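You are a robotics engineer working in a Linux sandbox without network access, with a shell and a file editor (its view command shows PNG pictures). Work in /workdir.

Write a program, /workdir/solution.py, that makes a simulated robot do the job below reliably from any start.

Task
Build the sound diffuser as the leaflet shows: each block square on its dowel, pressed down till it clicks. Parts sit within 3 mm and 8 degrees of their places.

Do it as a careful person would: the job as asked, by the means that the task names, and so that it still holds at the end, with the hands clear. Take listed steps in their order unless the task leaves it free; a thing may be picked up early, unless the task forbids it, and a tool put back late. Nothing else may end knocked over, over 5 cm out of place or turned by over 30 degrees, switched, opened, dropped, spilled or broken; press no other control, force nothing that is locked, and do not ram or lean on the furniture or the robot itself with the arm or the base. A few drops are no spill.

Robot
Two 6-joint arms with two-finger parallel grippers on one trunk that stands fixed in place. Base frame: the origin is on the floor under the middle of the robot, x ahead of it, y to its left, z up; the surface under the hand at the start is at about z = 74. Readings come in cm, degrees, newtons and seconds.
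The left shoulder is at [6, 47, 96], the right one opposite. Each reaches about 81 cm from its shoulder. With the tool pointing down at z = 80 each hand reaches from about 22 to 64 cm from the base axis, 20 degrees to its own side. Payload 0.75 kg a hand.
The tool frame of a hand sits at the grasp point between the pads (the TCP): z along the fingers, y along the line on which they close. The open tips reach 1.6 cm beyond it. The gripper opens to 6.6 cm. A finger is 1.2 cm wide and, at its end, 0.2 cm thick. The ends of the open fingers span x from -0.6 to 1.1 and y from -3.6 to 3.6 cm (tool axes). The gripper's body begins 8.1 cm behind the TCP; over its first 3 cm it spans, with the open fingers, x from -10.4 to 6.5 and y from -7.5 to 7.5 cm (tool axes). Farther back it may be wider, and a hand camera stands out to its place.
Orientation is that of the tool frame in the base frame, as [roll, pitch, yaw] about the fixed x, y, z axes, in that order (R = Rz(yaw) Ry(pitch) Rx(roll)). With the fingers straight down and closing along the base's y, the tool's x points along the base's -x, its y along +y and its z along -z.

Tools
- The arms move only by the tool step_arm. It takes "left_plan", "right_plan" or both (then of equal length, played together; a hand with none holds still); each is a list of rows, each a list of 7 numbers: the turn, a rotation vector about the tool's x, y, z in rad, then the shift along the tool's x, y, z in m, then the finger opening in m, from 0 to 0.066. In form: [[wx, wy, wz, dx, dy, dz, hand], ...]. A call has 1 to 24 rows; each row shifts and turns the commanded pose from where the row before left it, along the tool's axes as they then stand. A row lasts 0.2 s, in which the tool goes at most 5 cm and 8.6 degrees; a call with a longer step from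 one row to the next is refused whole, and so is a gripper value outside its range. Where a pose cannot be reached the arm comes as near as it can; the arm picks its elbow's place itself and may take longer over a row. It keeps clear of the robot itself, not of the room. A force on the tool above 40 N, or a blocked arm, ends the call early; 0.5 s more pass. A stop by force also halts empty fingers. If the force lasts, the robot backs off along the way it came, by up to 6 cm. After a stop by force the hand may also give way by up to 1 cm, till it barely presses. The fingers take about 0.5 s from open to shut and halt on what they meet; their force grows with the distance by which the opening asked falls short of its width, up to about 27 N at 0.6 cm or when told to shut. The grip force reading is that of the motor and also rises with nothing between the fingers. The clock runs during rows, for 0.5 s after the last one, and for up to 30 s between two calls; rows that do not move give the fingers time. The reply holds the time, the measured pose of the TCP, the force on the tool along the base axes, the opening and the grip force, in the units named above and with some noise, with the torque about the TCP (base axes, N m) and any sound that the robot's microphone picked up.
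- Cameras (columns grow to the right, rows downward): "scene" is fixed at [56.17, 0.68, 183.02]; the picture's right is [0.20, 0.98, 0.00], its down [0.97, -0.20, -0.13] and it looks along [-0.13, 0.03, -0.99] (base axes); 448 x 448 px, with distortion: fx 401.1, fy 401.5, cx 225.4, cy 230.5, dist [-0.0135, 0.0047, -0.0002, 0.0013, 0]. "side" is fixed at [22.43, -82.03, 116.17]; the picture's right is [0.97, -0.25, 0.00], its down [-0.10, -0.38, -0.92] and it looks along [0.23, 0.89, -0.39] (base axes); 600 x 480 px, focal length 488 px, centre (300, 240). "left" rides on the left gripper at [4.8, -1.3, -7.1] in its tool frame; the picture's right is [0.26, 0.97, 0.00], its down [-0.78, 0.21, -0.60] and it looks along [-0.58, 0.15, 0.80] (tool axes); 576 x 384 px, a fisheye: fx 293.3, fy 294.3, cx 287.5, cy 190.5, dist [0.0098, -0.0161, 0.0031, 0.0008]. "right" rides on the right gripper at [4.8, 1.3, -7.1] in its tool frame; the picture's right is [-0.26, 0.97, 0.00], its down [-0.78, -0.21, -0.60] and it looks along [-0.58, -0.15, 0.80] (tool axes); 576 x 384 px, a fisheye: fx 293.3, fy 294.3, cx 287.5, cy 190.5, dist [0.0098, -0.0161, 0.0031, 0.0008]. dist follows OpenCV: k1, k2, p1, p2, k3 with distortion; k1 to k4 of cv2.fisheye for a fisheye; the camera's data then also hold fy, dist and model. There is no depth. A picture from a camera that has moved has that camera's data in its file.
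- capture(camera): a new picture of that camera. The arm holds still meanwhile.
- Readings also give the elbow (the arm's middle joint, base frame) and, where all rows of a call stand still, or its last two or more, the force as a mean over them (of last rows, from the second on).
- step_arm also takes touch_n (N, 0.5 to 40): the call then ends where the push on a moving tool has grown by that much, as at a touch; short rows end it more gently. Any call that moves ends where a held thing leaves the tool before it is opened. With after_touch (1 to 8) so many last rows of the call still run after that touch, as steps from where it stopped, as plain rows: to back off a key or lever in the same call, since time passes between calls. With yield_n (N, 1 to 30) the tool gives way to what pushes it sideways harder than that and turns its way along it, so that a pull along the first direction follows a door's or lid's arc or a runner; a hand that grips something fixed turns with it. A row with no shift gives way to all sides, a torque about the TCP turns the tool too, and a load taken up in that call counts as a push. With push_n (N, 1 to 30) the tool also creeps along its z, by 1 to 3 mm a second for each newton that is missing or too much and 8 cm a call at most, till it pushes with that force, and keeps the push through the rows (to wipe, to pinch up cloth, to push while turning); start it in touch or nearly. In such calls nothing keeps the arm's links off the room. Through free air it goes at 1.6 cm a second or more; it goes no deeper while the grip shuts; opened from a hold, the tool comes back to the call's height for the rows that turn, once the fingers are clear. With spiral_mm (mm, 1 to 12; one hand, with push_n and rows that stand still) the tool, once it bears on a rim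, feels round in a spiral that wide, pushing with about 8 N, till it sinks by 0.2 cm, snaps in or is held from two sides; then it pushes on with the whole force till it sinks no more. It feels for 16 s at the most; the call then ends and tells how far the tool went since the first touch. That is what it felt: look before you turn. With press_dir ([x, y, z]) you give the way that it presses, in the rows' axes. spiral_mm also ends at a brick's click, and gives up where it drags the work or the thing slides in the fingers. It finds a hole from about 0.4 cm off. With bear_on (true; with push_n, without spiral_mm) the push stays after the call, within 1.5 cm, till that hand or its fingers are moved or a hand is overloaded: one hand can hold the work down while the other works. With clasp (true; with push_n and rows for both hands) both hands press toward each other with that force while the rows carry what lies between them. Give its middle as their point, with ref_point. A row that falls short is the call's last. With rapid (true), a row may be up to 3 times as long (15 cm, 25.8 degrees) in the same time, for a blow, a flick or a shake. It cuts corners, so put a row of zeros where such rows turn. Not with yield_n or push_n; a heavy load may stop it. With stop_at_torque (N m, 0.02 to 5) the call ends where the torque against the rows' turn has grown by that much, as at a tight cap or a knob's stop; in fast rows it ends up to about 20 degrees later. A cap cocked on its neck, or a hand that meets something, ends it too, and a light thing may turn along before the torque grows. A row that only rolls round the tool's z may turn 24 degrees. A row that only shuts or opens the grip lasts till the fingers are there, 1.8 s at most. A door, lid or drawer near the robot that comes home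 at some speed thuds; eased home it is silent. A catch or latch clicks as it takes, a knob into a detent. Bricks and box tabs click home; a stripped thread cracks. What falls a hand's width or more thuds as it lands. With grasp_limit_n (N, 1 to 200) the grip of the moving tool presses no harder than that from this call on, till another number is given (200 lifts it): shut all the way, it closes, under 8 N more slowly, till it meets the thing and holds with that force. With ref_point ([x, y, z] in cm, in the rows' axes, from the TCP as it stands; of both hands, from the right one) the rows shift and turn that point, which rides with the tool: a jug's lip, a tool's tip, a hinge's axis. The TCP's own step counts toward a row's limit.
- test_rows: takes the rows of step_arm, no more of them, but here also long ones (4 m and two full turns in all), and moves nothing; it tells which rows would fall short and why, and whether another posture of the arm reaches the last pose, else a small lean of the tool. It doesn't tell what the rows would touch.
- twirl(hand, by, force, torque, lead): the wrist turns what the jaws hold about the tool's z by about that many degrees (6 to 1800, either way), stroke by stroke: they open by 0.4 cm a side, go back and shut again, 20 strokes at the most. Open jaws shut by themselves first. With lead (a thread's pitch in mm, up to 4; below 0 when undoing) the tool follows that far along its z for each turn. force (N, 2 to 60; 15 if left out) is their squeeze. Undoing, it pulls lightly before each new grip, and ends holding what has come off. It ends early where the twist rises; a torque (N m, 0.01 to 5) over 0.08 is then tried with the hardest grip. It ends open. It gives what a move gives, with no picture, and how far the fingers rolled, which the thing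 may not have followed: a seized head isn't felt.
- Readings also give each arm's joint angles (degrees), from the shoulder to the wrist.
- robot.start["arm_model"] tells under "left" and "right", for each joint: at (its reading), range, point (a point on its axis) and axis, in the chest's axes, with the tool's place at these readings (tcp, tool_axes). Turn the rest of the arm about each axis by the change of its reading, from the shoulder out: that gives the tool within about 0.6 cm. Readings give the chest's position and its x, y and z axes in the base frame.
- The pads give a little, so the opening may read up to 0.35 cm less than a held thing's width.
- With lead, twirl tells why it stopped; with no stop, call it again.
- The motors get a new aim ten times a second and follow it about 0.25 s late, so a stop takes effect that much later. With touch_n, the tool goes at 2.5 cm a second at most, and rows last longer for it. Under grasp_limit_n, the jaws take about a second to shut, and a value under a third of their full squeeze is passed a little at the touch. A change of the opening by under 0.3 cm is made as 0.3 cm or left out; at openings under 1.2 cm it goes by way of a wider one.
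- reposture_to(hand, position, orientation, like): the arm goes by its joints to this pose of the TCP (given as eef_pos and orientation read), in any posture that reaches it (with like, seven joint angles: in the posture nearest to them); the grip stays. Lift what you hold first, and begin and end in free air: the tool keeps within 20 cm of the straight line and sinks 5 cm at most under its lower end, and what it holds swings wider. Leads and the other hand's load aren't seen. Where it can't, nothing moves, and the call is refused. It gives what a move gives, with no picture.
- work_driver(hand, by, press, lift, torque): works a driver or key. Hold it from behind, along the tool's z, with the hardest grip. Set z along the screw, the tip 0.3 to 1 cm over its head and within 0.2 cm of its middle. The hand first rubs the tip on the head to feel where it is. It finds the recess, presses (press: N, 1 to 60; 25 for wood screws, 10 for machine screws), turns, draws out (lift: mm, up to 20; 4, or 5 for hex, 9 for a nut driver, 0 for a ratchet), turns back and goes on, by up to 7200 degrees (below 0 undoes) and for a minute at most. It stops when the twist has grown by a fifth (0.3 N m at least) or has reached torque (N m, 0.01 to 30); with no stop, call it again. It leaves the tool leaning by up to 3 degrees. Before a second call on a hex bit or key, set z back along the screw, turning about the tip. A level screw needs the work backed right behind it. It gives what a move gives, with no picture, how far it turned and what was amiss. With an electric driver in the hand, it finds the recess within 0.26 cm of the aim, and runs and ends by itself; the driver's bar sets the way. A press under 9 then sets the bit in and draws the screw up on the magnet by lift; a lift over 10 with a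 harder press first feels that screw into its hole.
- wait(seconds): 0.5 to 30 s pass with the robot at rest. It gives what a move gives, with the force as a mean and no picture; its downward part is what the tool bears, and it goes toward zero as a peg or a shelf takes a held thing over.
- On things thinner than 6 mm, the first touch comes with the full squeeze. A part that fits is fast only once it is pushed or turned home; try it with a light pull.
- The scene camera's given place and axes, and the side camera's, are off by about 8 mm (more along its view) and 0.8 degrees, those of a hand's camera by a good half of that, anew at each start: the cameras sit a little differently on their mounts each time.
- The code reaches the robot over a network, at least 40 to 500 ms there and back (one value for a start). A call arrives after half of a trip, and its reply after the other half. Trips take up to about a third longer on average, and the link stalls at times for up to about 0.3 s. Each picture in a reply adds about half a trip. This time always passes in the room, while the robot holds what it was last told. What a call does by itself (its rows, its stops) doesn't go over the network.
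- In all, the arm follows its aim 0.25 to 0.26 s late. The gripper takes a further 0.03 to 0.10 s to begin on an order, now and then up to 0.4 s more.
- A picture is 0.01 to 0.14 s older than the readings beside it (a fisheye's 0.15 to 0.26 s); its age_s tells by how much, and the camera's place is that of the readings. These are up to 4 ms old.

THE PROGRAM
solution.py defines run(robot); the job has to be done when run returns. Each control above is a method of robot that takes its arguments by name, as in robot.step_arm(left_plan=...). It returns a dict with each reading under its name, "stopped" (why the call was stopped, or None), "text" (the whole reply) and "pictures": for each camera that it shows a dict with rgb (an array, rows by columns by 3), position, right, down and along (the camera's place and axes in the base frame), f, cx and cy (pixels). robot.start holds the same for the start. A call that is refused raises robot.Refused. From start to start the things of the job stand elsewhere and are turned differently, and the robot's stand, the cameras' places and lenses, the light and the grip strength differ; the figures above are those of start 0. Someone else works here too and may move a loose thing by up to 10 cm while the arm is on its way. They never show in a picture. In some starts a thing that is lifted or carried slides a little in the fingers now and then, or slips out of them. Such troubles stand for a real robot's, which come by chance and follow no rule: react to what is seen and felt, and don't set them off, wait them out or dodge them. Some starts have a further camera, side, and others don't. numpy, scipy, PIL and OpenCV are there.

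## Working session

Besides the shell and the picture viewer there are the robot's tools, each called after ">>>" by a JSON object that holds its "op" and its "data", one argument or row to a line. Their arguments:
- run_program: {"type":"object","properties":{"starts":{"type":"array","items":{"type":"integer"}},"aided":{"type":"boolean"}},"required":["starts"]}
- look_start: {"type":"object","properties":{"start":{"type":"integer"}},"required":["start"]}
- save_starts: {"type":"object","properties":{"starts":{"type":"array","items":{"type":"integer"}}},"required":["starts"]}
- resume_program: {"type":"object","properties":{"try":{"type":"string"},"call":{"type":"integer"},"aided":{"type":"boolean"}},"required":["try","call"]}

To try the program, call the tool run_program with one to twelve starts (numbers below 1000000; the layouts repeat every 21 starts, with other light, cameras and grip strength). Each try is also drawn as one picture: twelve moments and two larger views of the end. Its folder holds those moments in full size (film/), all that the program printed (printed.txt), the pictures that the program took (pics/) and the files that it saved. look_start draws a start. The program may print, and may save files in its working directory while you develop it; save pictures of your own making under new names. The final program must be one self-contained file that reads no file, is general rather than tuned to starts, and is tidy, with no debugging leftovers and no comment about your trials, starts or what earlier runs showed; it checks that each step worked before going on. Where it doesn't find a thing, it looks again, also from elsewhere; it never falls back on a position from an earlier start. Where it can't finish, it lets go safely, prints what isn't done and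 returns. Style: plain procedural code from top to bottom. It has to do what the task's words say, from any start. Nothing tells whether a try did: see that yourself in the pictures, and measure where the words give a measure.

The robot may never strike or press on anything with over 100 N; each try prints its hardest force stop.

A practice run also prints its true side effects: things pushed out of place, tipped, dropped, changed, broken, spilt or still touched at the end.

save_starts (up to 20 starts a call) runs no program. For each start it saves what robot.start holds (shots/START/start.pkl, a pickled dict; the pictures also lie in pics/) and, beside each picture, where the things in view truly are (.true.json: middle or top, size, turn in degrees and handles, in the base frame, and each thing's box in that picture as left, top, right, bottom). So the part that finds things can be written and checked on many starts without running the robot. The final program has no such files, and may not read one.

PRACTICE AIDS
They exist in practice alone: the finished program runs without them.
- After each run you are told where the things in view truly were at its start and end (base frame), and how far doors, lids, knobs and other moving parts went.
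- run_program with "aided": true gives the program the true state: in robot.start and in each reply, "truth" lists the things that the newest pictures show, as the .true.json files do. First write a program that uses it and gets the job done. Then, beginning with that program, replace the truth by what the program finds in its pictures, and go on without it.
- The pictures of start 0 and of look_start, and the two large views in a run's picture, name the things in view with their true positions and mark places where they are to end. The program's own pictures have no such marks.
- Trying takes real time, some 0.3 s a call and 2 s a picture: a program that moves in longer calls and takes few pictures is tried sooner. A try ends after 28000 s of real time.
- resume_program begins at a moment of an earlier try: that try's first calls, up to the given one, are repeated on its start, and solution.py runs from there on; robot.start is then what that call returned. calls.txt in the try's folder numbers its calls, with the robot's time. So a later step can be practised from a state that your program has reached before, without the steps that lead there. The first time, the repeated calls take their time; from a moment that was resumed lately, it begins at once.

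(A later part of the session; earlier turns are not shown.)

```bash
cd /workdir && cat src/f_find.py
```

```text
# ---------------------------------------------------------------- pictures: finding things

def coarse(view, image):
    return image[::view["step"], ::view["step"]]


def index_map(view, bodies):
    """Which body the model shows at each point of the view's grid (-1: none)."""
    return trace(view, view["grid"].reshape(-1, 2), bodies)[1].reshape(view["grid"].shape[:2])


def row_sums(view, gain):
    return np.pad(np.cumsum(gain * (coarse(view, view["mask"]) == 0), 1), ((1, 1), (1, 0))).astype(np.float32)


def covered(view, sums, T, half):
    """The sum of a gain (given by its row sums) inside a box's outline, for many poses T of the box."""
    P = (CORNERS * half) @ T[:, :3, :3].transpose(0, 2, 1) + T[:, None, :3, 3]
    uv = (pixels(view, P) / view["step"] + [0.5, 1]).astype(np.float32)
    top, bottom = uv[..., 1].min(1), uv[..., 1].max(1)
    v = top[:, None] + (bottom - top)[:, None] * np.linspace(1 / 24, 23 / 24, 12, dtype=np.float32)
    first, way = uv[:, None, RIDGES[:, 0]], uv[:, None, RIDGES[:, 1]] - uv[:, None, RIDGES[:, 0]]
    share = (v[..., None] - first[..., 1]) / (way[..., 1] + 1e-6)
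    u, on = first[..., 0] + share * way[..., 0], abs(share - 0.5) <= 0.5
    left, right = np.where(on, u, 1e4).min(-1), np.where(on, u, -1e4).max(-1)
    inside = sample(sums, np.stack([right, v], -1)) - sample(sums, np.stack([left, v], -1))
    return inside.mean(1) * (bottom - top)


def on_table(tries):
    return frames(rz(tries[..., 2]), tries * [1, 1, 0])


def best_cover(parts, tries, size, poses=on_table):
    """The pose at which boxes (view, row sums, offset, half size) cover most gain, by a shrinking search."""
    rng = np.random.default_rng(0)
    for k in range(7):
        T = poses(tries)
        value = sum(covered(view, sums, T @ offset, half) for view, sums, offset, half in parts)
        elite = tries[np.argsort(-value)[:14 - 2 * k]]
        tries = np.r_[elite, (elite + rng.normal(size=(24,) + elite.shape) * size * 0.62 ** k).reshape(-1, len(size))]
    return T[value.argmax()], value.max()


def find_leaflet(views):
    """The leaflet, by the pattern of its coloured figures on white paper."""
    parts = []
    for view in views:
        coloured = (1 - coarse(view, view["kinds"])[..., 0]) * (coarse(view, view["light"]) < 0.27)
        paper = np.clip(coarse(view, view["light"]) / 0.2, -1, 1) * (1 - coloured)
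        figures, sheet = row_sums(view, 2 * coloured - 0.4 - 0.5 * paper), row_sums(view, 0.3 * paper - coloured)
        parts += [(view, figures, on_leaflet(u, v), np.array([0, w, h])) for u, v, w, h in FIGURES]
        parts.append((view, sheet, on_leaflet(0, LEAFLET_HALF[2]), LEAFLET_HALF))
    tries = np.stack(np.meshgrid(np.arange(52, 75, 2.5), np.arange(-20, 31, 2.5), [-0.15, 0, 0.15]), -1).reshape(-1, 3)
    foot = best_cover(parts, tries, np.array([1.3, 1.3, 0.07]))[0]
    return {"kind": "leaflet", "foot": foot, "T": foot @ on_leaflet(0, LEAFLET_HALF[2]), "half": LEAFLET_HALF}


def own_colour(view, kind):
    kinds = coarse(view, view["kinds"])
    return kinds[..., KINDS.index(kind)] + (0.8 * kinds[..., 2] if kind == "board" else 0)


def colour_tally(view, bodies, shown):
    """For each body, how many grid points where it should show have its colour, and how many the background's."""
    tally, kinds = np.zeros((len(bodies), 2)), coarse(view, view["kinds"])
    inner = (cv2.erode(shown.astype(np.int16), np.ones((2, 2))) == shown) & (coarse(view, view["mask"]) == 0)
    for i, body in enumerate(bodies):
        if body["kind"] in KINDS:
            here = inner & (shown == i)
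            own = own_colour(view, "board" if body["kind"] == "cream" else body["kind"])[here] > 0.25
            other = kinds[here][:, 0] + kinds[here][:, 1] * (body["kind"] != "orange") > 0.5
            tally[i] = own.sum(), (~own & other).sum()
    return tally


def polish(view, bodies, group, cov):
    """Fit new bodies, as one rigid group, to the picture's edges; how well they then agree with it (0 to 1)."""
    model, mine = bodies + group, list(range(len(bodies), len(bodies) + len(group)))
    lever = np.concatenate([np.zeros((6, 6))] + [carried(group[0], body) for body in group])
    edges = fit(dict(view), model, mine, lever @ cov @ lever.T, (5, 3, 2, 2))[2][mine].sum(0)
    own, wrong = colour_tally(view, model, index_map(view, model))[mine].sum(0)
    whole = cv2.contourArea(cv2.convexHull(np.float32(pixels(view, corners(group[0])) / view["step"])))
    if own < 0.35 * whole or wrong > 0.12 * own or edges[0] < 6:
        return 0.0
    return edges[1] / edges[0]


def carried(leader, body):
    """How a nudge of the leader nudges a body that is fast on it."""
    M = np.eye(6)
    M[:3, 3:] = np.cross(np.eye(3), body["T"][:3, 3] - leader["T"][:3, 3]).T
    return M


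def on_level(shift, turn):
    return spread([shift, shift, 0], [0, 0, turn])


def stray_patches(view, bodies, kind):
    """Patches of this kind's colour over the table that no body explains (as points), and the gain for new bodies."""
    shown = index_map(view, bodies)
    alike = (kind, "leaflet", "board") if kind == "cream" else (kind, "leaflet")
    taken = np.array([body["kind"] in alike for body in bodies] + [False])[shown]
    taken = cv2.dilate(np.uint8(taken), np.ones((3, 3))) > 0
    kinds, own = coarse(view, view["kinds"]), own_colour(view, kind)
    against = kinds[..., 0] + kinds[..., 1] * (kind != "board")
    gain = np.where(taken, -0.1 - against * (shown < 0), own - against - 0.1 * (1 - own))
    eye, d = eye_of(view), rays(view["pic"], view["grid"]) @ (view["rig"] @ view["mount"])[:3, :3].T
    far = (TABLE + 2 - eye[2]) / np.minimum(d[..., 2], -1e-3)
    P = eye + d * far[..., None]
    stray = (own > 0.5) & ~taken & (coarse(view, view["mask"]) == 0) & (abs(P[..., 0] - 52) < 31) & (abs(P[..., 1]) < 66)
    count, label = cv2.connectedComponents(cv2.morphologyEx(np.uint8(stray), cv2.MORPH_OPEN, np.ones((2, 2))))
    area = np.bincount(label.ravel(), ((far * view["step"] / view["pic"]["f"]) ** 2).ravel(), count)
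    least = 90 if kind == "board" else 6
    return [d[label == k] for k in np.argsort(-area) if k and area[k] > least and (label == k).sum() > 12], gain


def seeds(view, patch, height, count=500):
    """Random places (x, y, yaw) at this height along a patch's rays."""
    rng, eye = np.random.default_rng(0), eye_of(view)
    d = patch[rng.integers(len(patch), size=count)]
    return np.c_[(eye + d * (height - eye[2]) / d[:, 2:])[:, :2], rng.uniform(-np.pi, np.pi, count)]


def tilted_block(views, bodies, kind, patch):
    """The block, leaning or on top of something, that covers most of its colour round a patch of the last view."""
    block, rng = make_block(kind, None), np.random.default_rng(0)
    parts = [(view, row_sums(view, stray_patches(view, bodies, kind)[1]), np.eye(4), block["half"]) for view in views]
    eye, ray = eye_of(views[-1]), unit(patch.mean(0))
    sideways = unit(np.cross(ray, EX))
    axes, size = np.array([ray, sideways, np.cross(ray, sideways)]), np.array([1.2, 0.5, 0.5, 0.25, 0.25, 0.25])
    tries = np.c_[(rng.uniform(TABLE + 1, TABLE + 13, 3000) - eye[2]) / ray[2], rng.normal(size=(3000, 2)),
                  Rotation.random(3000, rng).as_rotvec()]
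    T = best_cover(parts, tries, size, lambda t: frames(Rotation.from_rotvec(t[:, 3:]).as_matrix(), eye + t[:, :3] @ axes))[0]
    T = best_cover(parts, np.r_[np.zeros((1, 6)), rng.normal(size=(300, 6)) * size / 2], size / 2, lambda t: frames(
        Rotation.from_rotvec(t[:, 3:]).as_matrix() @ T[:3, :3], T[:3, 3] + t[:, :3] @ axes))[0]
    return dict(block, T=T, level=False)


def find_block(views, bodies, kind, may_lean):
    """A block of this kind in the last view that the bodies don't explain yet, or None."""
    view = views[-1]
    patches, gain = stray_patches(view, bodies, kind)
    sums = row_sums(view, gain)
    for patch in patches[:5]:
        found = []
        for posture in ("stands", "lies"):
            block = make_block(kind, resting(kind, posture))
            T, value = best_cover([(view, sums, block["T"], block["half"])], seeds(view, patch, block["T"][2, 3]),
                                  np.array([0.6, 0.6, 0.2]))
            block["T"] = T @ block["T"]
            found.append((max(value, 0) * (1.2 if (kind, posture) == ("cream", "stands") else 1), block))
        rated = [(polish(view, bodies, [block], on_level(0.5, 6)), value, block) for value, block in found
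                 if value > 0.8 * max(found[0][0], found[1][0])]
        say('        try', kind, [(round(a, 2), round(b), c['T'][:3, 3], collides(c, bodies)) for a, b, c in rated])  #dbg
        rated = [entry for entry in rated if entry[0] > 0.5 and not collides(entry[2], bodies)]
        support, _, block = max(rated, key=lambda entry: (entry[0] + 0.5) * entry[1], default=(0.5, 0, None))
        if may_lean and support < 0.85 and len(patch) > 60:
            tilted = tilted_block(views, bodies, kind, patch)
            rival = polish(view, bodies, [tilted], spread(0.4, 5))
            say('        tilted', kind, round(rival, 2), tilted['T'][:3, 3], tilted['T'][:3, 2], collides(tilted, bodies), len(views))  #dbg
            if rival > support + 0.1 and not collides(tilted, bodies):
                block = tilted
        if block:
            return block
    return None


def find_board(view, bodies, group):
    """The board's pose, or None; the group is the board and the blocks on it, as they stood last."""
    offsets = [frame(None, EZ * (TABLE + BOARD_THICK / 2))]
    offsets += [offsets[0] @ inv(group[0]["T"]) @ body["T"] for body in group[1:]]
    strays = {body["kind"]: stray_patches(view, bodies, body["kind"]) for body in group}
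    patches = [patch for kind in strays for patch in strays[kind][0]]
    if not patches:
        return None
    parts = [(view, row_sums(view, strays[body["kind"]][1]), offset, body["half"]) for body, offset in zip(group, offsets)]
    T = best_cover(parts, seeds(view, np.concatenate(patches), TABLE + 2, 1500), np.array([1.5, 1.5, 0.15]))[0]
    rated = []
    for U in T @ QUARTERS[:4 if len(group) > 1 else 1]:
        moved = [dict(body, T=U @ offset) for body, offset in zip(group, offsets)]
        support = polish(view, bodies, moved, on_level(0.5, 6))
        as_before = len(group) > 1 and U[:3, 0] @ group[0]["T"][:3, 0] > 0.7
        rated += [(support + 0.12 * as_before, moved[0]["T"])] * int(support > 0.55)
    return max(rated, key=lambda entry: entry[0], default=(0, None))[1]


def unevenness(view, bodies, T, half):
    """How much the brightness varies over a square patch, and how many pixels deep it shows; None if hidden."""
    g = np.linspace(-half, half, 18)
    P = apply(T, np.stack(np.meshgrid(g, g, [0]), -1).reshape(-1, 3))
    uv, eye = pixels(view, P), eye_of(view)
    way = eye - T[:3, 3]
    depth = 2 * half * view["pic"]["f"] * (way @ T[:3, 2]) / (way @ way)
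    if depth < 3 or not in_sight(view, uv).all():
        return None
    if (cast(eye, unit(P[::7] - eye), bodies)[0] < np.linalg.norm(P[::7] - eye, axis=1) - 0.3).any():
        return None
    light = np.log(sample(view["soft"] ** 2, uv).sum(-1)).reshape(6, 3, 6, 3).mean((1, 3)).ravel()
    plane = np.c_[np.ones(36), np.indices((6, 6)).reshape(2, -1).T]
    return (light - plane @ np.linalg.lstsq(plane, light, rcond=None)[0]).std(), depth


def end_face(block, end):
    return block["T"] @ frame(ry((1 - end) * np.pi / 2), EZ * end * block["half"][2])


def hole_evidence(view, bodies, block):
    """Above zero if the ends look as the block's frame says: the top smooth, the other end drilled."""
    evidence = 0.0
    for end in (-1, 1):
        seen = unevenness(view, bodies, end_face(block, end), 1.25)
        if seen:
            evidence -= end * np.clip(np.log(seen[0] / 0.075) / 0.35, -1, 1) * np.clip((seen[1] - 6) / 8, 0, 1)
    return evidence


def dowel_evidence(view, bodies, board):
    """For each quarter turn of the board's frame, above zero if the plan's bare cell then looks bare."""
    bare = [(r, c) for r in range(4) for c in range(4) if not PLAN[r][c]][0]
    evidence = np.zeros(4)
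    for k in range(4):
        seen = unevenness(view, bodies, board["T"] @ frame(rz(k * np.pi / 2)) @ frame(None, dowel_foot(bare) + 0.5 * EZ), 0.9)
        if seen:
            evidence[k] = np.clip(np.log(0.028 / seen[0]) / 0.5, -1, 1) * np.clip((seen[1] - 3) / 8, 0, 1)
    return evidence
```

```bash
cd /workdir && cat src/g_map.py
```

```text
# ---------------------------------------------------------------- the map: a Kalman filter over cameras, arms and things

GRID_STEP = 0.25
GRID = np.stack(np.meshgrid(np.arange(10, 92, GRID_STEP), np.arange(-76, 76, GRID_STEP), indexing="ij"), -1)


def make_world(robot):
    """A thing's state is "lost", "loose", "held" or "seated"; a lost one keeps the place where it was last."""
    arms = [take_arm(robot, hand) for hand in HANDS]
    things = [make_board(None)] + [make_block(PLAN[r][c], None) for r, c in CELLS]
    scene = {"name": "scene", "T": camera_pose(robot.start["pictures"]["scene"])}
    parts = [spread(0.9, 0.9)] + [np.diag(FLAWS ** 2)] * 2 + [np.zeros((6, 6))] * len(things)
    parts[0][:3, :3] += 6 * np.outer(scene["T"][:3, 2], scene["T"][:3, 2])
    first = 0
    for owner, part in zip([scene] + arms + things, parts):
        owner["slot"] = slice(first, first + len(part))
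        first += len(part)
    for number, thing in enumerate(things):
        thing.update(number=number, state="lost", hole=0.0, cell=None, bare=np.zeros(4), sought=False, askew=False,
                     home=False, pressed=0, sure=True)
    return {"robot": robot, "arms": arms, "scene": scene, "board": things[0], "things": things, "leaflet": None,
            "busy": None, "failed": [], "views": [], "cov": block_diag(*parts), "ground": np.zeros(GRID.shape[:2]), "rng": np.random.default_rng(0)}


def known(world):
    return [thing for thing in world["things"] if thing["state"] in ("loose", "seated")]


def on_board(world):
    return [world["board"]] + [thing for thing in world["things"] if thing["cell"]]


def put(world, thing, T, cov):
    """Enter a thing at a new place, about which nothing else tells."""
    thing["T"], thing["state"] = T, "seated" if thing["cell"] else "loose"
    world["cov"][thing["slot"]] = world["cov"][:, thing["slot"]] = 0
    world["cov"][thing["slot"], thing["slot"]] = cov


def stir(world, group, shift, turn):
    """Allow for these things having moved as one."""
    lever = np.zeros((len(world["cov"]), 6))
    for thing in group:
        lever[thing["slot"]] = carried(group[0], thing)
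    world["cov"] += lever @ (on_level(shift, turn) if group[0]["level"] else spread(shift, turn)) @ lever.T


def put_on_board(world, block, cell, T):
    board, cov = world["board"], world["cov"]
    block.update(cell=cell, level=True, sure=True)
    put(world, block, T, 0)
    cov[block["slot"]] = carried(board, block) @ cov[board["slot"]]
    cov[:, block["slot"]] = cov[:, board["slot"]] @ carried(board, block).T
    cov[block["slot"], block["slot"]] += on_level(0.05, 2)


def age_arm(world, arm):
    """Forget the part of the arm's error that held only near its earlier posture."""
    keep, rest = np.exp(-arm["way"] / (25 * RAD) - 0.03), slice(arm["slot"].stop - 6, arm["slot"].stop)
    world["cov"][rest] *= keep
    world["cov"][:, rest] *= keep
    world["cov"][rest, rest] += (1 - keep ** 2) * np.diag(FLAWS[30:] ** 2)
    world["cov"][arm["slot"], arm["slot"]] += np.diag(FLAWS ** 2) * 1e-4 * min(arm["way"], 1)
    arm["flaws"], arm["way"] = np.r_[arm["flaws"][:30], keep * arm["flaws"][30:]], 0.0


def arm_hulls(arm, q):
    """Groups of points whose hulls cover the arm."""
    elbow, wrist, T = links(arm, q + joint_error(arm, q, arm["flaws"]))
    return [np.r_[a + 4.5 * CORNERS, b + 4.5 * CORNERS] for a, b in ((arm["shoulder"], elbow), (elbow, wrist))] \
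        + [apply(T, hand_points(WIDE_OPEN))]


def steady_grey(source, pic, cam):
    """A camera's colour cast stays the same; only the brightness of the table changes a little."""
    source.setdefault("greys", []).append(table_tone(pic, cam))
    usual = np.median(source["greys"], 0)
    source["grey"] = usual  #dbg
    return usual + np.clip(source["greys"][-1] - usual, -0.2, 0.2) * [1, 0, 0]


def open_view(world, source, pic):
    """The view of a picture as the map expects it, and how its rig's pose depends on the filter's state."""
    if source["name"] == "scene":
        view = make_view(pic, source["T"], np.eye(4), steady_grey(source, pic, source["T"]))
        for arm in world["arms"]:
            for hull in arm_hulls(arm, arm["q"]):
                hide(view, hull, 7)
        return view, np.eye(6)
    note_pose(source, camera_pose(pic) @ inv(source["nominal_mount"]))
    age_arm(world, source)
    rig = true_pose(source)
    grey = steady_grey(source, pic, rig @ source["mount"])
    slope = [gap(rig, true_pose(source, None, source["flaws"] + d)) / 1e-5 for d in 1e-5 * np.eye(len(FLAWS))]
    return make_view(pic, rig, source["mount"], grey, source["width"]), np.array(slope).T


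def scenery(world):
    return [world["leaflet"]] if world["leaflet"] else []


def match(world, source, view, slope, start):
    """Fit the known things and the rig to a view without changing the map."""
    things = known(world)
    A = np.zeros((6 + 6 * len(things), len(world["cov"])))
    A[:6, source["slot"]] = slope
    for k, thing in enumerate(things):
        A[6 + 6 * k:12 + 6 * k, thing["slot"]] = np.eye(6)
    prior = A @ world["cov"] @ A.T + block_diag(spread(0.01, 0.03), *[spread(0.015, 0.1)] * len(things))
    view, model = dict(view), [dict(thing) for thing in things] + scenery(world)
    if not things:
        return {"view": view, "model": model, "wrong": [], "right": [], "vague": [], "sharp": []}
    if start is None and np.trace(prior[:3, :3]) + 600 * np.trace(prior[3:6, 3:6]) > 0.4 and source["name"] != "scene":
        start = rough_rig(view, model, 1.5 * prior[:6, :6])
    reaches = (4, 3, 2, 2) if source["name"] == "scene" else (12, 8, 5, 3, 2, 2)
    pull, told, edges = fit(view, model, list(range(len(things))), prior, reaches, start)
    own, other = colour_tally(view, model, index_map(view, model)).T
    wrong = (other > 0.25 * own + 15) & (edges[:, 1] < 0.85 * edges[:, 0] + 3) | (edges[:, 1] < 0.4 * edges[:, 0] - 3)
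    right = ~wrong & (own > 12) & (edges[:, 1] > 0.5 * edges[:, 0] + 1)
    view['tally'] = (things, edges, own, other)  #dbg
    vague = ~wrong & (edges[:, 1] < 0.75 * edges[:, 0] - 2)
    sharp = (edges[:, 0] > 30) & (edges[:, 1] > 0.8 * edges[:, 0])
    result = {"view": view, "model": model, "A": A, "prior": prior, "pull": pull, "told": told}
    for name, verdict in (("wrong", wrong), ("right", right), ("vague", vague), ("sharp", sharp)):
        result[name] = [thing["number"] for thing, holds in zip(things, verdict) if holds]
    return result


def commit(world, result):
    gain, told = world["cov"] @ result["A"].T, result["told"]
    change = gain @ result["pull"]
    cov = world["cov"] - gain @ np.linalg.solve(np.eye(len(told)) + told @ result["prior"], told) @ gain.T
    world["cov"] = (cov + cov.T) / 2
    for arm in world["arms"]:
        arm["flaws"] = arm["flaws"] + change[arm["slot"]]
    for thing in [world["scene"]] + world["things"]:
        if thing["T"] is not None:
            thing["T"] = nudged(thing["T"], change[thing["slot"]])


def find_lost(world, view, model):
    """Enter those lost things that the view shows; tells whether there were any."""
    board, near, any_found = world["board"], view["pic"].get("model") == "fisheye", False
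    if board["state"] == "lost":
        group = on_board(world)
        T = find_board(view, model, group)
        if T is not None:
            offsets = [np.eye(4)] + [inv(board["T"]) @ block["T"] for block in group[1:]]
            board["bare"] = board["bare"] * (len(group) > 1)
            for thing, offset in zip(group, offsets):
                put(world, thing, T @ offset, on_level(0.05, 2))
            stir(world, group, 2.5, 6)
            model, any_found = model + [dict(thing) for thing in group], True
    for kind in LENGTH:
        while True:
            lost = [t for t in world["things"] if t["kind"] == kind and t["state"] == "lost" and not t["cell"]]
            moved = any(block["T"] is not None for block in lost)
            found = find_block(world["views"] + [view], model, kind, moved and near) if lost else None
            if found is None:
                break
            block = min(lost, key=lambda t: 30 if t["T"] is None else np.linalg.norm(t["T"][:3, 3] - found["T"][:3, 3]))
            T = found["T"] if block["T"] is None else named_like(found["T"], block["T"])
            as_before = block["T"] is not None and (abs(gap(block["T"], T)) < [1.5, 1.5, 1.5, 0.5, 0.5, 0.5]).all()
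            block.update(hole=block["hole"] * as_before, level=found["level"], sure=block["T"] is None)
            put(world, block, T, on_level(2.5, 10) if block["level"] else spread(1.0, 8))
            model, any_found = model + [dict(block)], True
    return any_found


def read_details(world, source, result):
    """Gather what a fitted view tells about holes, the board's bare cell and free ground."""
    view, model, board = result["view"], result["model"], world["board"]
    for thing, fitted in zip(known(world), model):
        if thing["number"] not in result["right"] or thing["cell"]:
            continue
        if thing is board:
            board["bare"] = board["bare"] + dowel_evidence(view, model, fitted) * (len(on_board(world)) == 1)
            turns = int(board["bare"].argmax())
            board["T"], board["bare"] = board["T"] @ frame(rz(turns * np.pi / 2)), np.roll(board["bare"], -turns)
        elif source["name"] != "scene":
            thing["sure"] |= thing["number"] in result["sharp"]
            thing["hole"] = min(thing["hole"] + hole_evidence(view, model, fitted), 2.5)
            if thing["hole"] < 0:
                thing["T"], thing["hole"] = thing["T"] @ frame(ry(np.pi)), -thing["hole"]
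    uv = pixels(view, np.dstack([GRID, np.full(GRID.shape[:2], TABLE)])[::2, ::2])
    plain = (view["kinds"][..., 0] > 0.5) & (abs(view["light"] + 0.15) < 0.5)
    hidden = cv2.dilate(np.uint8(index_map(view, model) >= 0), np.ones((5, 5)))
    near = np.linalg.norm(GRID[::2, ::2] - eye_of(view)[:2], axis=-1) < 1.6 * (eye_of(view)[2] - TABLE)
    seen = in_sight(view, uv) & near & (sample(hidden, uv / view["step"]) == 0)
    vote = (seen * (2 * sample(np.float32(plain), uv) - 1.1)).repeat(2, 0).repeat(2, 1)
    world["ground"] = np.clip(world["ground"] + vote, -3, 3)
    for thing in known(world):
        cv2.fillConvexPoly(world["ground"], footprint(thing, 2.5), 3)


def footprint(body, margin):
    """The grid cells round a body as seen from above."""
    P = corners(dict(body, half=body["half"] + margin))
    return cv2.convexHull(np.int32(((P[:, :2] - GRID[0, 0]) / GRID_STEP).round()[:, ::-1]))


def held_by_colour(world, view, block, hold):
    """The held block's pose, slid and turned between the pads, at which it covers most of its colour."""
    sums, pivot = row_sums(view, 2 * own_colour(view, block["kind"]) - 1), view["rig"] @ frame(None, PAD)
    offset, tries = frame(None, -PAD) @ hold, world["rng"].normal(size=(800, 3)) * [0.8, 0.8, 0.3]
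    return best_cover([(view, sums, offset, block["half"])], tries, np.array([0.3, 0.3, 0.1]),
                      lambda t: pivot @ frames(ry(t[:, 2]), t[:, [0, 2, 1]] * [1, 0, 1]))[0] @ offset


def fit_held(world, arm, view):
    """Find how the held block sits in the fingers, and mask it; tells whether it is there."""
    block, rig = arm["held"], view["rig"]
    hold = block["hold"]
    if block["askew"]:
        hide(view, outline(dict(block, T=rig @ hold, half=block["half"] + 0.7)), 4)
        view['held'] = (0, 0, 0, None)  #dbg
        return False
    across = hold[:3, np.abs(hold[1, :3]).argmax()]
    hold = frame(rot(np.cross(across * np.sign(across[1]), EY)) @ hold[:3, :3], hold[:3, 3] * [1, 0, 1])
    axes = block_diag(rig[:3, :3], rig[:3, :3])
    prior = block_diag(np.zeros((6, 6)), axes @ spread([0.25, 0.04, 0.25], [0.6, 3, 0.6]) @ axes.T)
    best, others = (0.5, None), [dict(thing) for thing in known(world)]
    for slide, skipped in ((0.0, 3), (0.0, 0), (0.7, 0), (1.4, 0), (None, 0)):
        start = rig @ hold if slide is not None else held_by_colour(world, view, block, hold)
        model = others + [dict(block, T=shifted(start, -(slide or 0) * rig[:3, :3] @ (rig[2, :3] * [1, 0, 1])))]
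        sought, found = fit(view, model, [len(others)], prior, (14, 10, 7, 4, 3, 2, 2)[skipped:])[2][-1]
        own, other = colour_tally(view, model, index_map(view, model))[-1]
        say('        held', slide, skipped, sought, found, own, other)  #dbg
        support = found / (sought + 10) - 0.3 * min(other / (own + 1), 1)
        if support > best[0]:
            best = (support + 0.03, inv(rig) @ model[-1]["T"])
            view['held'] = ((sought, found), own, other, view.get('edges'))  #dbg
        if support > 0.78:
            break
    view.setdefault('held', ((sought, found), own, other, view.get('edges')))  #dbg
    if best[1] is not None:
        block["hold"] = best[1]
    hide(view, outline(dict(block, T=rig @ block["hold"])), 4)
    return best[1] is not None


def digest(world, source, pic):
    """Correct the map by a picture; things that are not where it has them are sought anew."""
    snapshot(world, source, pic)  #dbg
    view, slope = open_view(world, source, pic)
    if world["leaflet"] is None:
        world["leaflet"] = find_leaflet([view])
    if source.get("held"):
        source["held"]["seen"] = fit_held(world, source, view)
    for thing in known(world):
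        stir(world, on_board(world) if thing is world["board"] else [thing], 0.015, 0.08)
    result = match(world, source, view, slope, None)
    group = {thing["number"] for thing in on_board(world)}
    if len(set(result["wrong"]) - group) > max(2, len(result["right"])) and source["name"] != "scene":
        say('      RIG DOUBT', len(result['wrong']), len(result['right']))  #dbg
        world["cov"][source["slot"], source["slot"]] += 0.3 * np.diag(FLAWS ** 2)
        result = match(world, source, view, slope, None)
    gone, vague = set(result["wrong"]) - group, set(result["vague"]) - group
    if len(group & set(result["wrong"])) > len(group & set(result["right"])):
        gone |= group
    if source["name"] != "scene":
        gone |= {number for number in vague if not world["things"][number]["sure"]}
    if result['wrong']: say('      WRONG', [(t['kind'], t['cell'], t['T'][:3, 3], e, o, x) for t, e, o, x in zip(*result['view']['tally']) if t['number'] in result['wrong']])  #dbg
    for number in gone:
        world["things"][number].update(state="lost", sought=False)
        if world["things"][number]["sure"]:
            world["views"] = []
    for number in vague:
        stir(world, [world["things"][number]], 0.4, 8)
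    if gone or vague:
        result = match(world, source, view, slope, None)
    if find_lost(world, result["view"], result["model"]):
        result = match(world, source, view, slope, result["view"]["rig"])
    if "pull" in result:
        commit(world, result)
    read_details(world, source, result)
    world["views"] = world["views"][-2:] + [result["view"]]
    report(world, source, result)  #dbg
    return result


def look(world, source):
    reply = world["robot"].capture(camera=source["name"])
    DBG['truth'] = reply.get('truth')  #dbg
    return digest(world, source, reply["pictures"][source["name"]])
```

```bash
cd /workdir && cat src/h_plan.py
```

```text
# ---------------------------------------------------------------- planning: obstacles, ways, grips

OPEN, SHUT = 5.6, 2.6
CLUTTER_HEIGHT, PLATFORM = 6.5, (19.0, 83.5)
LEANS = [s * a for a in (0, 12, 24, 35, 45, 55, 65, 77, 90, 115, 130, 145, 180) for s in (1, -1)][1:-1]


def heights(world, margin, without=None):
    """The top of the obstacles over each grid cell; they are grown by the margin, loose ones by more."""
    X, Y = np.moveaxis((GRID - world["leaflet"]["foot"][:2, 3]) @ world["leaflet"]["foot"][:2, :2], -1, 0)
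    beside = abs(Y) - LEAFLET_HALF[1]
    clutter = np.uint8((world["ground"] <= 0) & (GRID[..., 0] > 30) & ((X < -3) | (beside > 3)))
    clutter = cv2.morphologyEx(clutter, cv2.MORPH_OPEN, np.ones((5, 5)))
    clutter = cv2.dilate(clutter, np.ones((2 * int(margin / GRID_STEP) + 3,) * 2))
    H = np.where(GRID[..., 0] < PLATFORM[0] + margin, PLATFORM[1], TABLE + CLUTTER_HEIGHT * clutter)
    sheet = np.clip((X + margin + 0.8) / np.tan(LEAFLET_LEAN), 0, 2 * LEAFLET_HALF[2] * np.cos(LEAFLET_LEAN) + 1)
    H = np.maximum(H, TABLE + sheet * (beside < margin + 0.8))
    H[GRID[..., 0] > world["leaflet"]["foot"][0, 3] + 18 - margin] = 200
    boxes = [(t, margin + (0 if t["cell"] or t is world["board"] else 0.35)) for t in world["things"]
             if t["T"] is not None and t["state"] != "held" and t is not without]
    if world["board"]["T"] is not None:
        half = np.array([DOWEL_RADIUS, DOWEL_RADIUS, DOWEL_HEIGHT])
        boxes += [({"T": world["board"]["T"] @ frame(None, dowel_foot(c)), "half": half}, margin + 0.1) for c in CELLS]
    for box, grown in boxes:
        H = np.maximum(H, cv2.fillConvexPoly(np.zeros(H.shape), footprint(box, grown), corners(box)[:, 2].max()))
    return H.astype(np.float32)


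def clearances(maps, T, points):
    """For each map of heights and tool pose, how far the lowest of the tool's points is above it."""
    T, points = T.astype(np.float32), points.astype(np.float32)
    P = T[..., :3, :3] @ points.T + T[..., :3, 3:]
    i, j = (np.clip(((P[..., k, :] - np.float32(GRID[0, 0, k])) / GRID_STEP + 0.5).astype(np.int32), 0, GRID.shape[k] - 1)
            for k in (0, 1))
    height = P[..., 2, :] - np.float32(0.6) * (points[:, 2] < -6)
    return [(height - H[i, j]).min(-1) for H in maps]


def carried_points(arm):
    points = hand_points(max(arm["opening"], arm["width"]))
    return np.r_[points, outline(dict(arm["held"], T=arm["held"]["hold"]))] if arm["held"] else points


def raised(T, height):
    return frames(T[..., :3, :3], T[..., :3, 3] + np.asarray(height)[..., None] * EZ)


def other_arm(world, arm):
    return world["arms"][1 - HANDS.index(arm["name"])]


def holder(world):
    return next((arm for arm in world["arms"] if arm["held"]), None)


def travel(world, arm, T, rest=1):
    """Take the tool to the true pose T by the shortest way that stays well above everything."""
    rng, here, goal = world["rng"], true_pose(arm), joints_for(arm, T)
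    maps, points = [heights(world, 0.1), heights(world, 2.2)], carried_points(arm)
    base, tool = mounts(arm, arm["flaws"])
    error = joint_error(arm, (arm["q"] + goal) / 2, arm["flaws"])
    other = links(other_arm(world, arm), other_arm(world, arm)["q"])
    other = np.array([other[1], other[2][:3, 3] - 8 * other[2][:3, 2]])
    share = np.linspace(0, 1, 10)[1:, None]
    tries = np.c_[rng.uniform(0, 14, (60, 2)), rng.normal(size=(60, 6)) * 0.06 - np.outer(rng.uniform(0, 0.25, 60), np.eye(6)[1])]
    tries[0] = 0
    for k in range(8):
        first, last = joints_for(arm, raised(here, tries[:, 0]), arm["q"]), joints_for(arm, raised(T, tries[:, 1]), goal)
        ways = np.stack(np.broadcast_arrays(arm["q"], first, (first + last) / 2 + tries[:, 2:], last, goal), 1)
        q = (ways[:, :-1, None] * (1 - share) + ways[:, 1:, None] * share).reshape(len(ways), -1, 6)
        drift = np.linspace(1, 0, q.shape[1])[:, None] * (joint_error(arm, arm["q"], arm["flaws"]) - error) \
            + np.linspace(0, 1, q.shape[1])[:, None] * (joint_error(arm, goal, arm["flaws"]) - error)
        poses = base @ forward(arm, q + error + drift) @ tool
        tight, wide = clearances(maps, poses, points)
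        steps = np.linalg.norm(np.diff(poses[..., :3, 3], axis=1), axis=-1) + 8 * np.abs(np.diff(q, axis=1)).max(-1)
        body = poses[..., :3, 3] - 10 * poses[..., :3, 2]
        apart = np.linalg.norm(body[..., None, :] - other, axis=-1).min(-1)
        fault = np.maximum(-tight, 0).max(1) + np.maximum(min(0, room(arm, ways[0, ::4]).min()) - room(arm, q) - 1, 0).max(1) \
            + np.maximum(min(22, apart[0, 0] - 1) - apart, 0).max(1)
        risk = (np.clip(2 - wide[:, 1:], 0, 4) * steps).sum(1)
        order = np.argsort(steps.sum(1) + 2 * risk + 300 * np.minimum(fault, 0.2) + 20 * fault)
        if k >= 2 and fault[order[0]] == 0:
            break
        tries = np.r_[tries[order[:4]], np.repeat(tries[order[:4]], 12, 0)
                      + rng.normal(size=(48, 8)) * np.r_[2.5, 2.5, np.full(6, 0.05 if fault[order[0]] == 0 else 0.15)]]
        tries[:, :2] = tries[:, :2].clip(0, 22)
    say('      travel', arm['name'], T[:3, 3], 'k', k, 'len %.0f risk %.1f fault %.2f' % (steps[order[0]].sum(), risk[order[0]], fault[order[0]]), 'goal', goal / RAD)  #dbg
    if fault[order[0]] > 0.25:
        raise Setback("no free way for the %s arm" % arm["name"])
    follow(arm, paced(arm, ways[order[0]], 3.0), rest)


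def pose_costs(world, arm, T, maps, lift, leeway=0.0, opening=OPEN):
    """How awkward each tool pose is; infinite if it or the way up from it is blocked or out of reach."""
    cost, tilt = np.full(T.shape[:-2], np.inf), np.arccos(np.clip(-T[..., 2, 2], -1, 1)) / RAD
    wrist = T[..., :3, 3] - arm["hand"] * T[..., :3, 2] - arm["shoulder"]
    near = (tilt < 66 + 8 * leeway) & (np.linalg.norm(wrist, axis=-1) < arm["upper"] + arm["fore"] + 2) \
        & (np.hypot(wrist[..., 0], wrist[..., 1]) > 24)
    U = T[near]
    q = joints_for(arm, np.stack([U, raised(U, np.full(len(U), lift))]), np.array([0.6, 0.6, 1.3, 0, 1, 0]))
    spare = np.where(abs(q[0] - q[1]).max(-1) < 35 * RAD, room(arm, q).min(0), -99) + 3 * leeway
    tight, roomy = clearances(maps, U[spare > 0], hand_points(opening))
    value = np.where(spare > 0, 0.6 * (tilt[near] / 45) ** 3 + 1.5 * np.clip(1 - spare / 10, 0, 1) ** 2, np.inf)
    value += 1.5 * np.clip((45 * RAD + arm["crook"] - q[0, :, 2]) / (20 * RAD), 0, 1) ** 2
    value[spare > 0] += np.where(tight > 0.3 - 0.25 * leeway, 1.5 * (roomy < 0.2), np.inf)
    for F in world["failed"]:
        value += 3 * (np.linalg.norm(U[:, :3, 3] - F[:3, 3], axis=1) < 2) * ((U * F)[:, :3, :3].sum((1, 2)) > 2.93)
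    cost[near] = value
    return cost


def grips_for(kind):
    """Tool frames in a block's frame, each in four quarter turns, and how much each grip is disliked."""
    places = sorted({max(LENGTH[kind] / 2 - depth, 0) for depth in (1.05, 2.2, 9)})
    pairs = [(a, p) for a in LEANS for p in places if abs(a) <= 90 or p == 0]
    lean, place = np.array(pairs + [(a, 1.3 - LENGTH[kind] / 2) for a in LEANS if abs(a) >= 90 and LENGTH[kind] > SIDE]).T
    grips = pointing(place[:, None, None] * EZ, np.arange(4) * np.pi / 2, lean[:, None] * RAD) @ frame(None, -PAD)
    return grips, 0.012 * abs(place) * LENGTH[kind]


def askew_grips(block):
    """Tool frames whose fingers meet a block askew, which will do to haul it nearer, and their dislike."""
    R, half, poses, dislike = block["T"][:3, :3], block["half"], [], []
    up = abs(R[2]).argmax()
    place, flip, lean, cant, skew = (a.ravel() for a in np.meshgrid(
        [-1, 0, 1], [0, np.pi], np.arange(-54, 55, 13.5) * RAD, np.arange(-27, 28, 9) * RAD, np.arange(-22, 23, 11) * RAD))
    for across in np.nonzero((np.arange(3) != up) & (half < SIDE / 2 + 0.1))[0]:
        along, z = 3 - up - across, R[:, up] * np.sign(R[2, up])
        spot = np.c_[place * (half[along] - 1.5), 0 * place, max(half[up] - 2, 0) + 0.8 * abs(cant)]
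        turn = rz(skew + np.pi / 2) @ ry(cant) @ rz(-np.pi / 2)
        face = frame(np.c_[R[:, along], np.cross(z, R[:, along]), z], block["T"][:3, 3])
        poses.append(face @ frames(turn, spot) @ pointing(np.zeros(3), flip, lean) @ frame(None, -PAD - 0.4 * EZ))
        dislike.append(np.where(np.hypot(cant, skew) < 30 * RAD, 25 * (cant ** 2 + skew ** 2) + 0.3 * abs(place), np.inf))
    return np.concatenate(poses), np.concatenate(dislike)


def free_spots(world, H, radius):
    room_round = cv2.distanceTransform(np.uint8((H < TABLE + 0.1) & (world["ground"] > 0)), cv2.DIST_L2, 5) * GRID_STEP
    usable = (room_round > radius + 1.2) & (abs(GRID[..., 0] - 46) < 15) & (abs(GRID[..., 1]) < 42)
    spots, worth = GRID[::4, ::4][usable[::4, ::4]], np.minimum(room_round[::4, ::4][usable[::4, ::4]] - radius, 5)
    chosen = []
    for k in np.argsort(-worth + 0.05 * abs(spots[:, 1]) + world["rng"].uniform(0, 1.5, len(spots))):
        if len(chosen) < 22 and all(np.hypot(*(spots[k] - spot)) > 6.5 for spot in chosen):
            chosen.append(spots[k])
    return chosen


def neighbours(world, cell):
    """The seated blocks round a cell: the step to each (along the board's x and y) and its length."""
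    return [((cell[0] - t["cell"][0], cell[1] - t["cell"][1]), LENGTH[t["kind"]]) for t in on_board(world)[1:]
            if max(abs(cell[0] - t["cell"][0]), abs(cell[1] - t["cell"][1])) == 1]


def entry_height(world, cell):
    return max([DOWEL_HEIGHT] + [length for _, length in neighbours(world, cell)]) + 1.4


def station_costs(world, arm, cell, stations, grips, maps, leeway, opening=OPEN):
    """Costs of the grips (in four quarter turns) at the cell's seat, which is the first station, and at the others."""
    T = stations[:, None, None] @ grips
    seat = pose_costs(world, arm, T[:1], maps, entry_height(world, cell) + 0.3, leeway)
    camera_up = np.clip(T[:1, ..., 2, 0], 0, 1)
    beside = np.abs((grips @ arm["mount"])[..., :2, 3]).max(-1)
    sees_no_side = (LENGTH[PLAN[cell[0]][cell[1]]] - 2.5) * np.clip((3.6 - beside) / 0.8, 0, 1)
    return np.r_[2 * seat + 1.5 * camera_up + sees_no_side, pose_costs(world, arm, T[1:], maps, 4.5, leeway, opening)]


def make_plan(world, cell, leeway=0.0):
    """Stations for the cell's block (its seat and places on the table for gripping it anew), and the cost of
    the rest of the job from each station and from each grip of each arm."""
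    kind = PLAN[cell[0]][cell[1]]
    maps, (grips, dislike) = [heights(world, 0.15), heights(world, 1.0)], grips_for(kind)
    stations = [seat_pose(world["board"], cell)]
    for posture, yaws, radius in (("stands", 3, SIDE / np.sqrt(2)), ("lies", 12, np.hypot(SIDE, LENGTH[kind]) / 2)):
        stations += [frame(rz(np.pi / 6 * k + start), np.r_[spot, 0]) @ resting(kind, posture)
                     for spot in free_spots(world, maps[0], radius) for start in [world["rng"].uniform(0, 1)] for k in range(yaws)]
    stations = np.array(stations)
    cost = np.stack([station_costs(world, arm, cell, stations, grips, maps, leeway).min(-1) for arm in world["arms"]], 1)
    value = np.r_[0, np.full(len(stations) - 1, np.inf)]
    for _ in range(4):
        onward = (cost + value[:, None, None]).min(0) + dislike
        value[1:] = 4 + (cost[1:] + onward).min((1, 2))
    return {"stations": stations, "value": value, "onward": onward, "grips": grips, "maps": maps}


def choose_grip(world, plan, block, leeway):
    """The cheapest way to take a block: its cost, the arm and the grip."""
    maps = [heights(world, 0.15, block), heights(world, 1.0, block)]
    cost = np.array([pose_costs(world, arm, block["T"] @ plan["grips"], maps, 4.5, leeway, OPEN - 0.7 * leeway)
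                     for arm in world["arms"]]) + plan["onward"][..., None]
    hand, grip, turn = np.unravel_index(cost.argmin(), cost.shape)
    return cost.min(), world["arms"][hand], plan["grips"][grip, turn]


def choose_askew_grip(world, block):
    maps, (poses, dislike) = [heights(world, 0.15, block), heights(world, 1.0, block)], askew_grips(block)
    cost = np.array([pose_costs(world, arm, poses, maps, 4.5, 0.7, WIDE_OPEN) + dislike for arm in world["arms"]])
    hand, k = np.unravel_index(cost.argmin(), cost.shape)
    return cost.min(), world["arms"][hand], inv(block["T"]) @ poses[k]


def choose_station(world, arm, cell, may_seat=True):
    """Where the held block goes next: its pose there, and whether that is its seat."""
    block = arm["held"]
    for leeway in (0.0, 1.0):
        plan = make_plan(world, cell, leeway)
        grips, opening = (QUARTERS @ inv(block["hold"]))[None], WIDE_OPEN if block["askew"] else OPEN
        cost = station_costs(world, arm, cell, plan["stations"], grips, plan["maps"], leeway + 0.6, opening)[:, 0]
        cost += np.minimum(plan["value"], 50)[:, None]
        if block["askew"]:
            cost[(plan["stations"][:, None] @ QUARTERS)[..., 2, :3] @ block["T"][2, :3] < 0.7] = np.inf
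        if block["askew"] or not may_seat:
            cost[0] = np.inf
        station, turn = np.unravel_index(cost.argmin(), cost.shape)
        say('    station', station, plan['stations'][station][:3, 3], 'cost %.1f' % cost.min(), 'seat', cost[0])  #dbg
        if cost.min() < 50 or leeway and np.isfinite(cost.min()):
            return plan["stations"][station] @ QUARTERS[turn], station == 0
    raise Setback("no place for the held block")


def choose_viewpoint(world, points, normals):
    """The arm and tool pose from which the camera sees most of these points, each from the side of its normal."""
    rng, best = world["rng"], (0.0, None, None)
    maps, bodies = [heights(world, 2.2)], known(world) + scenery(world)
    for arm in [holder(world)] if holder(world) else world["arms"]:
        aim = rng.integers(len(points), size=1500)
        p = points[aim] + rng.normal(size=(1500, 3)) * [9, 9, 0] + 7 * normals[aim] * [1, 1, 0]
        p[:, 2] = rng.uniform(TABLE + 8, TABLE + 22, 1500)
        outward = np.arctan2(*(p - arm["shoulder"]).T[1::-1])
        T = pointing(p, outward + rng.normal(size=1500) * 0.8, rng.uniform(0, 0.9, 1500), rng.uniform(-np.pi, np.pi, 1500))
        T = T[(room(arm, joints_for(arm, T, arm["q"])) > 6) & (clearances(maps, T, carried_points(arm))[0] > 2.5)
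              & (p[:, 0] > 24)]
        cams = T @ arm["mount"]
        way = cams[:, None, :3, 3] - points
        pic = world["robot"].start["pictures"][arm["name"]]
        mask = cv2.dilate(finger_mask(pic, arm["mount"], max(arm["width"], OPEN)), np.ones((51, 51)))
        worth = in_sight({"mask": mask}, project(pic, -way @ cams[:, :3, :3]), 35) \
            * np.clip(30 * (way * normals).sum(-1) / (way ** 2).sum(-1) - 0.25, 0, 1)
        for k in np.argsort(-worth.sum(1))[:25]:
            eye = cams[k, :3, 3]
            free = cast(eye, unit(points - eye), bodies)[0] > np.linalg.norm(way[k], axis=1) - 0.3
            score = (worth[k] * free).sum() * (1 if arm is world.get("busy") else 0.8)
            if score > best[0]:
                best = (score, arm, T[k])
    if best[1] is None:
        raise Setback("no place to look from")
    return best[1:]
```

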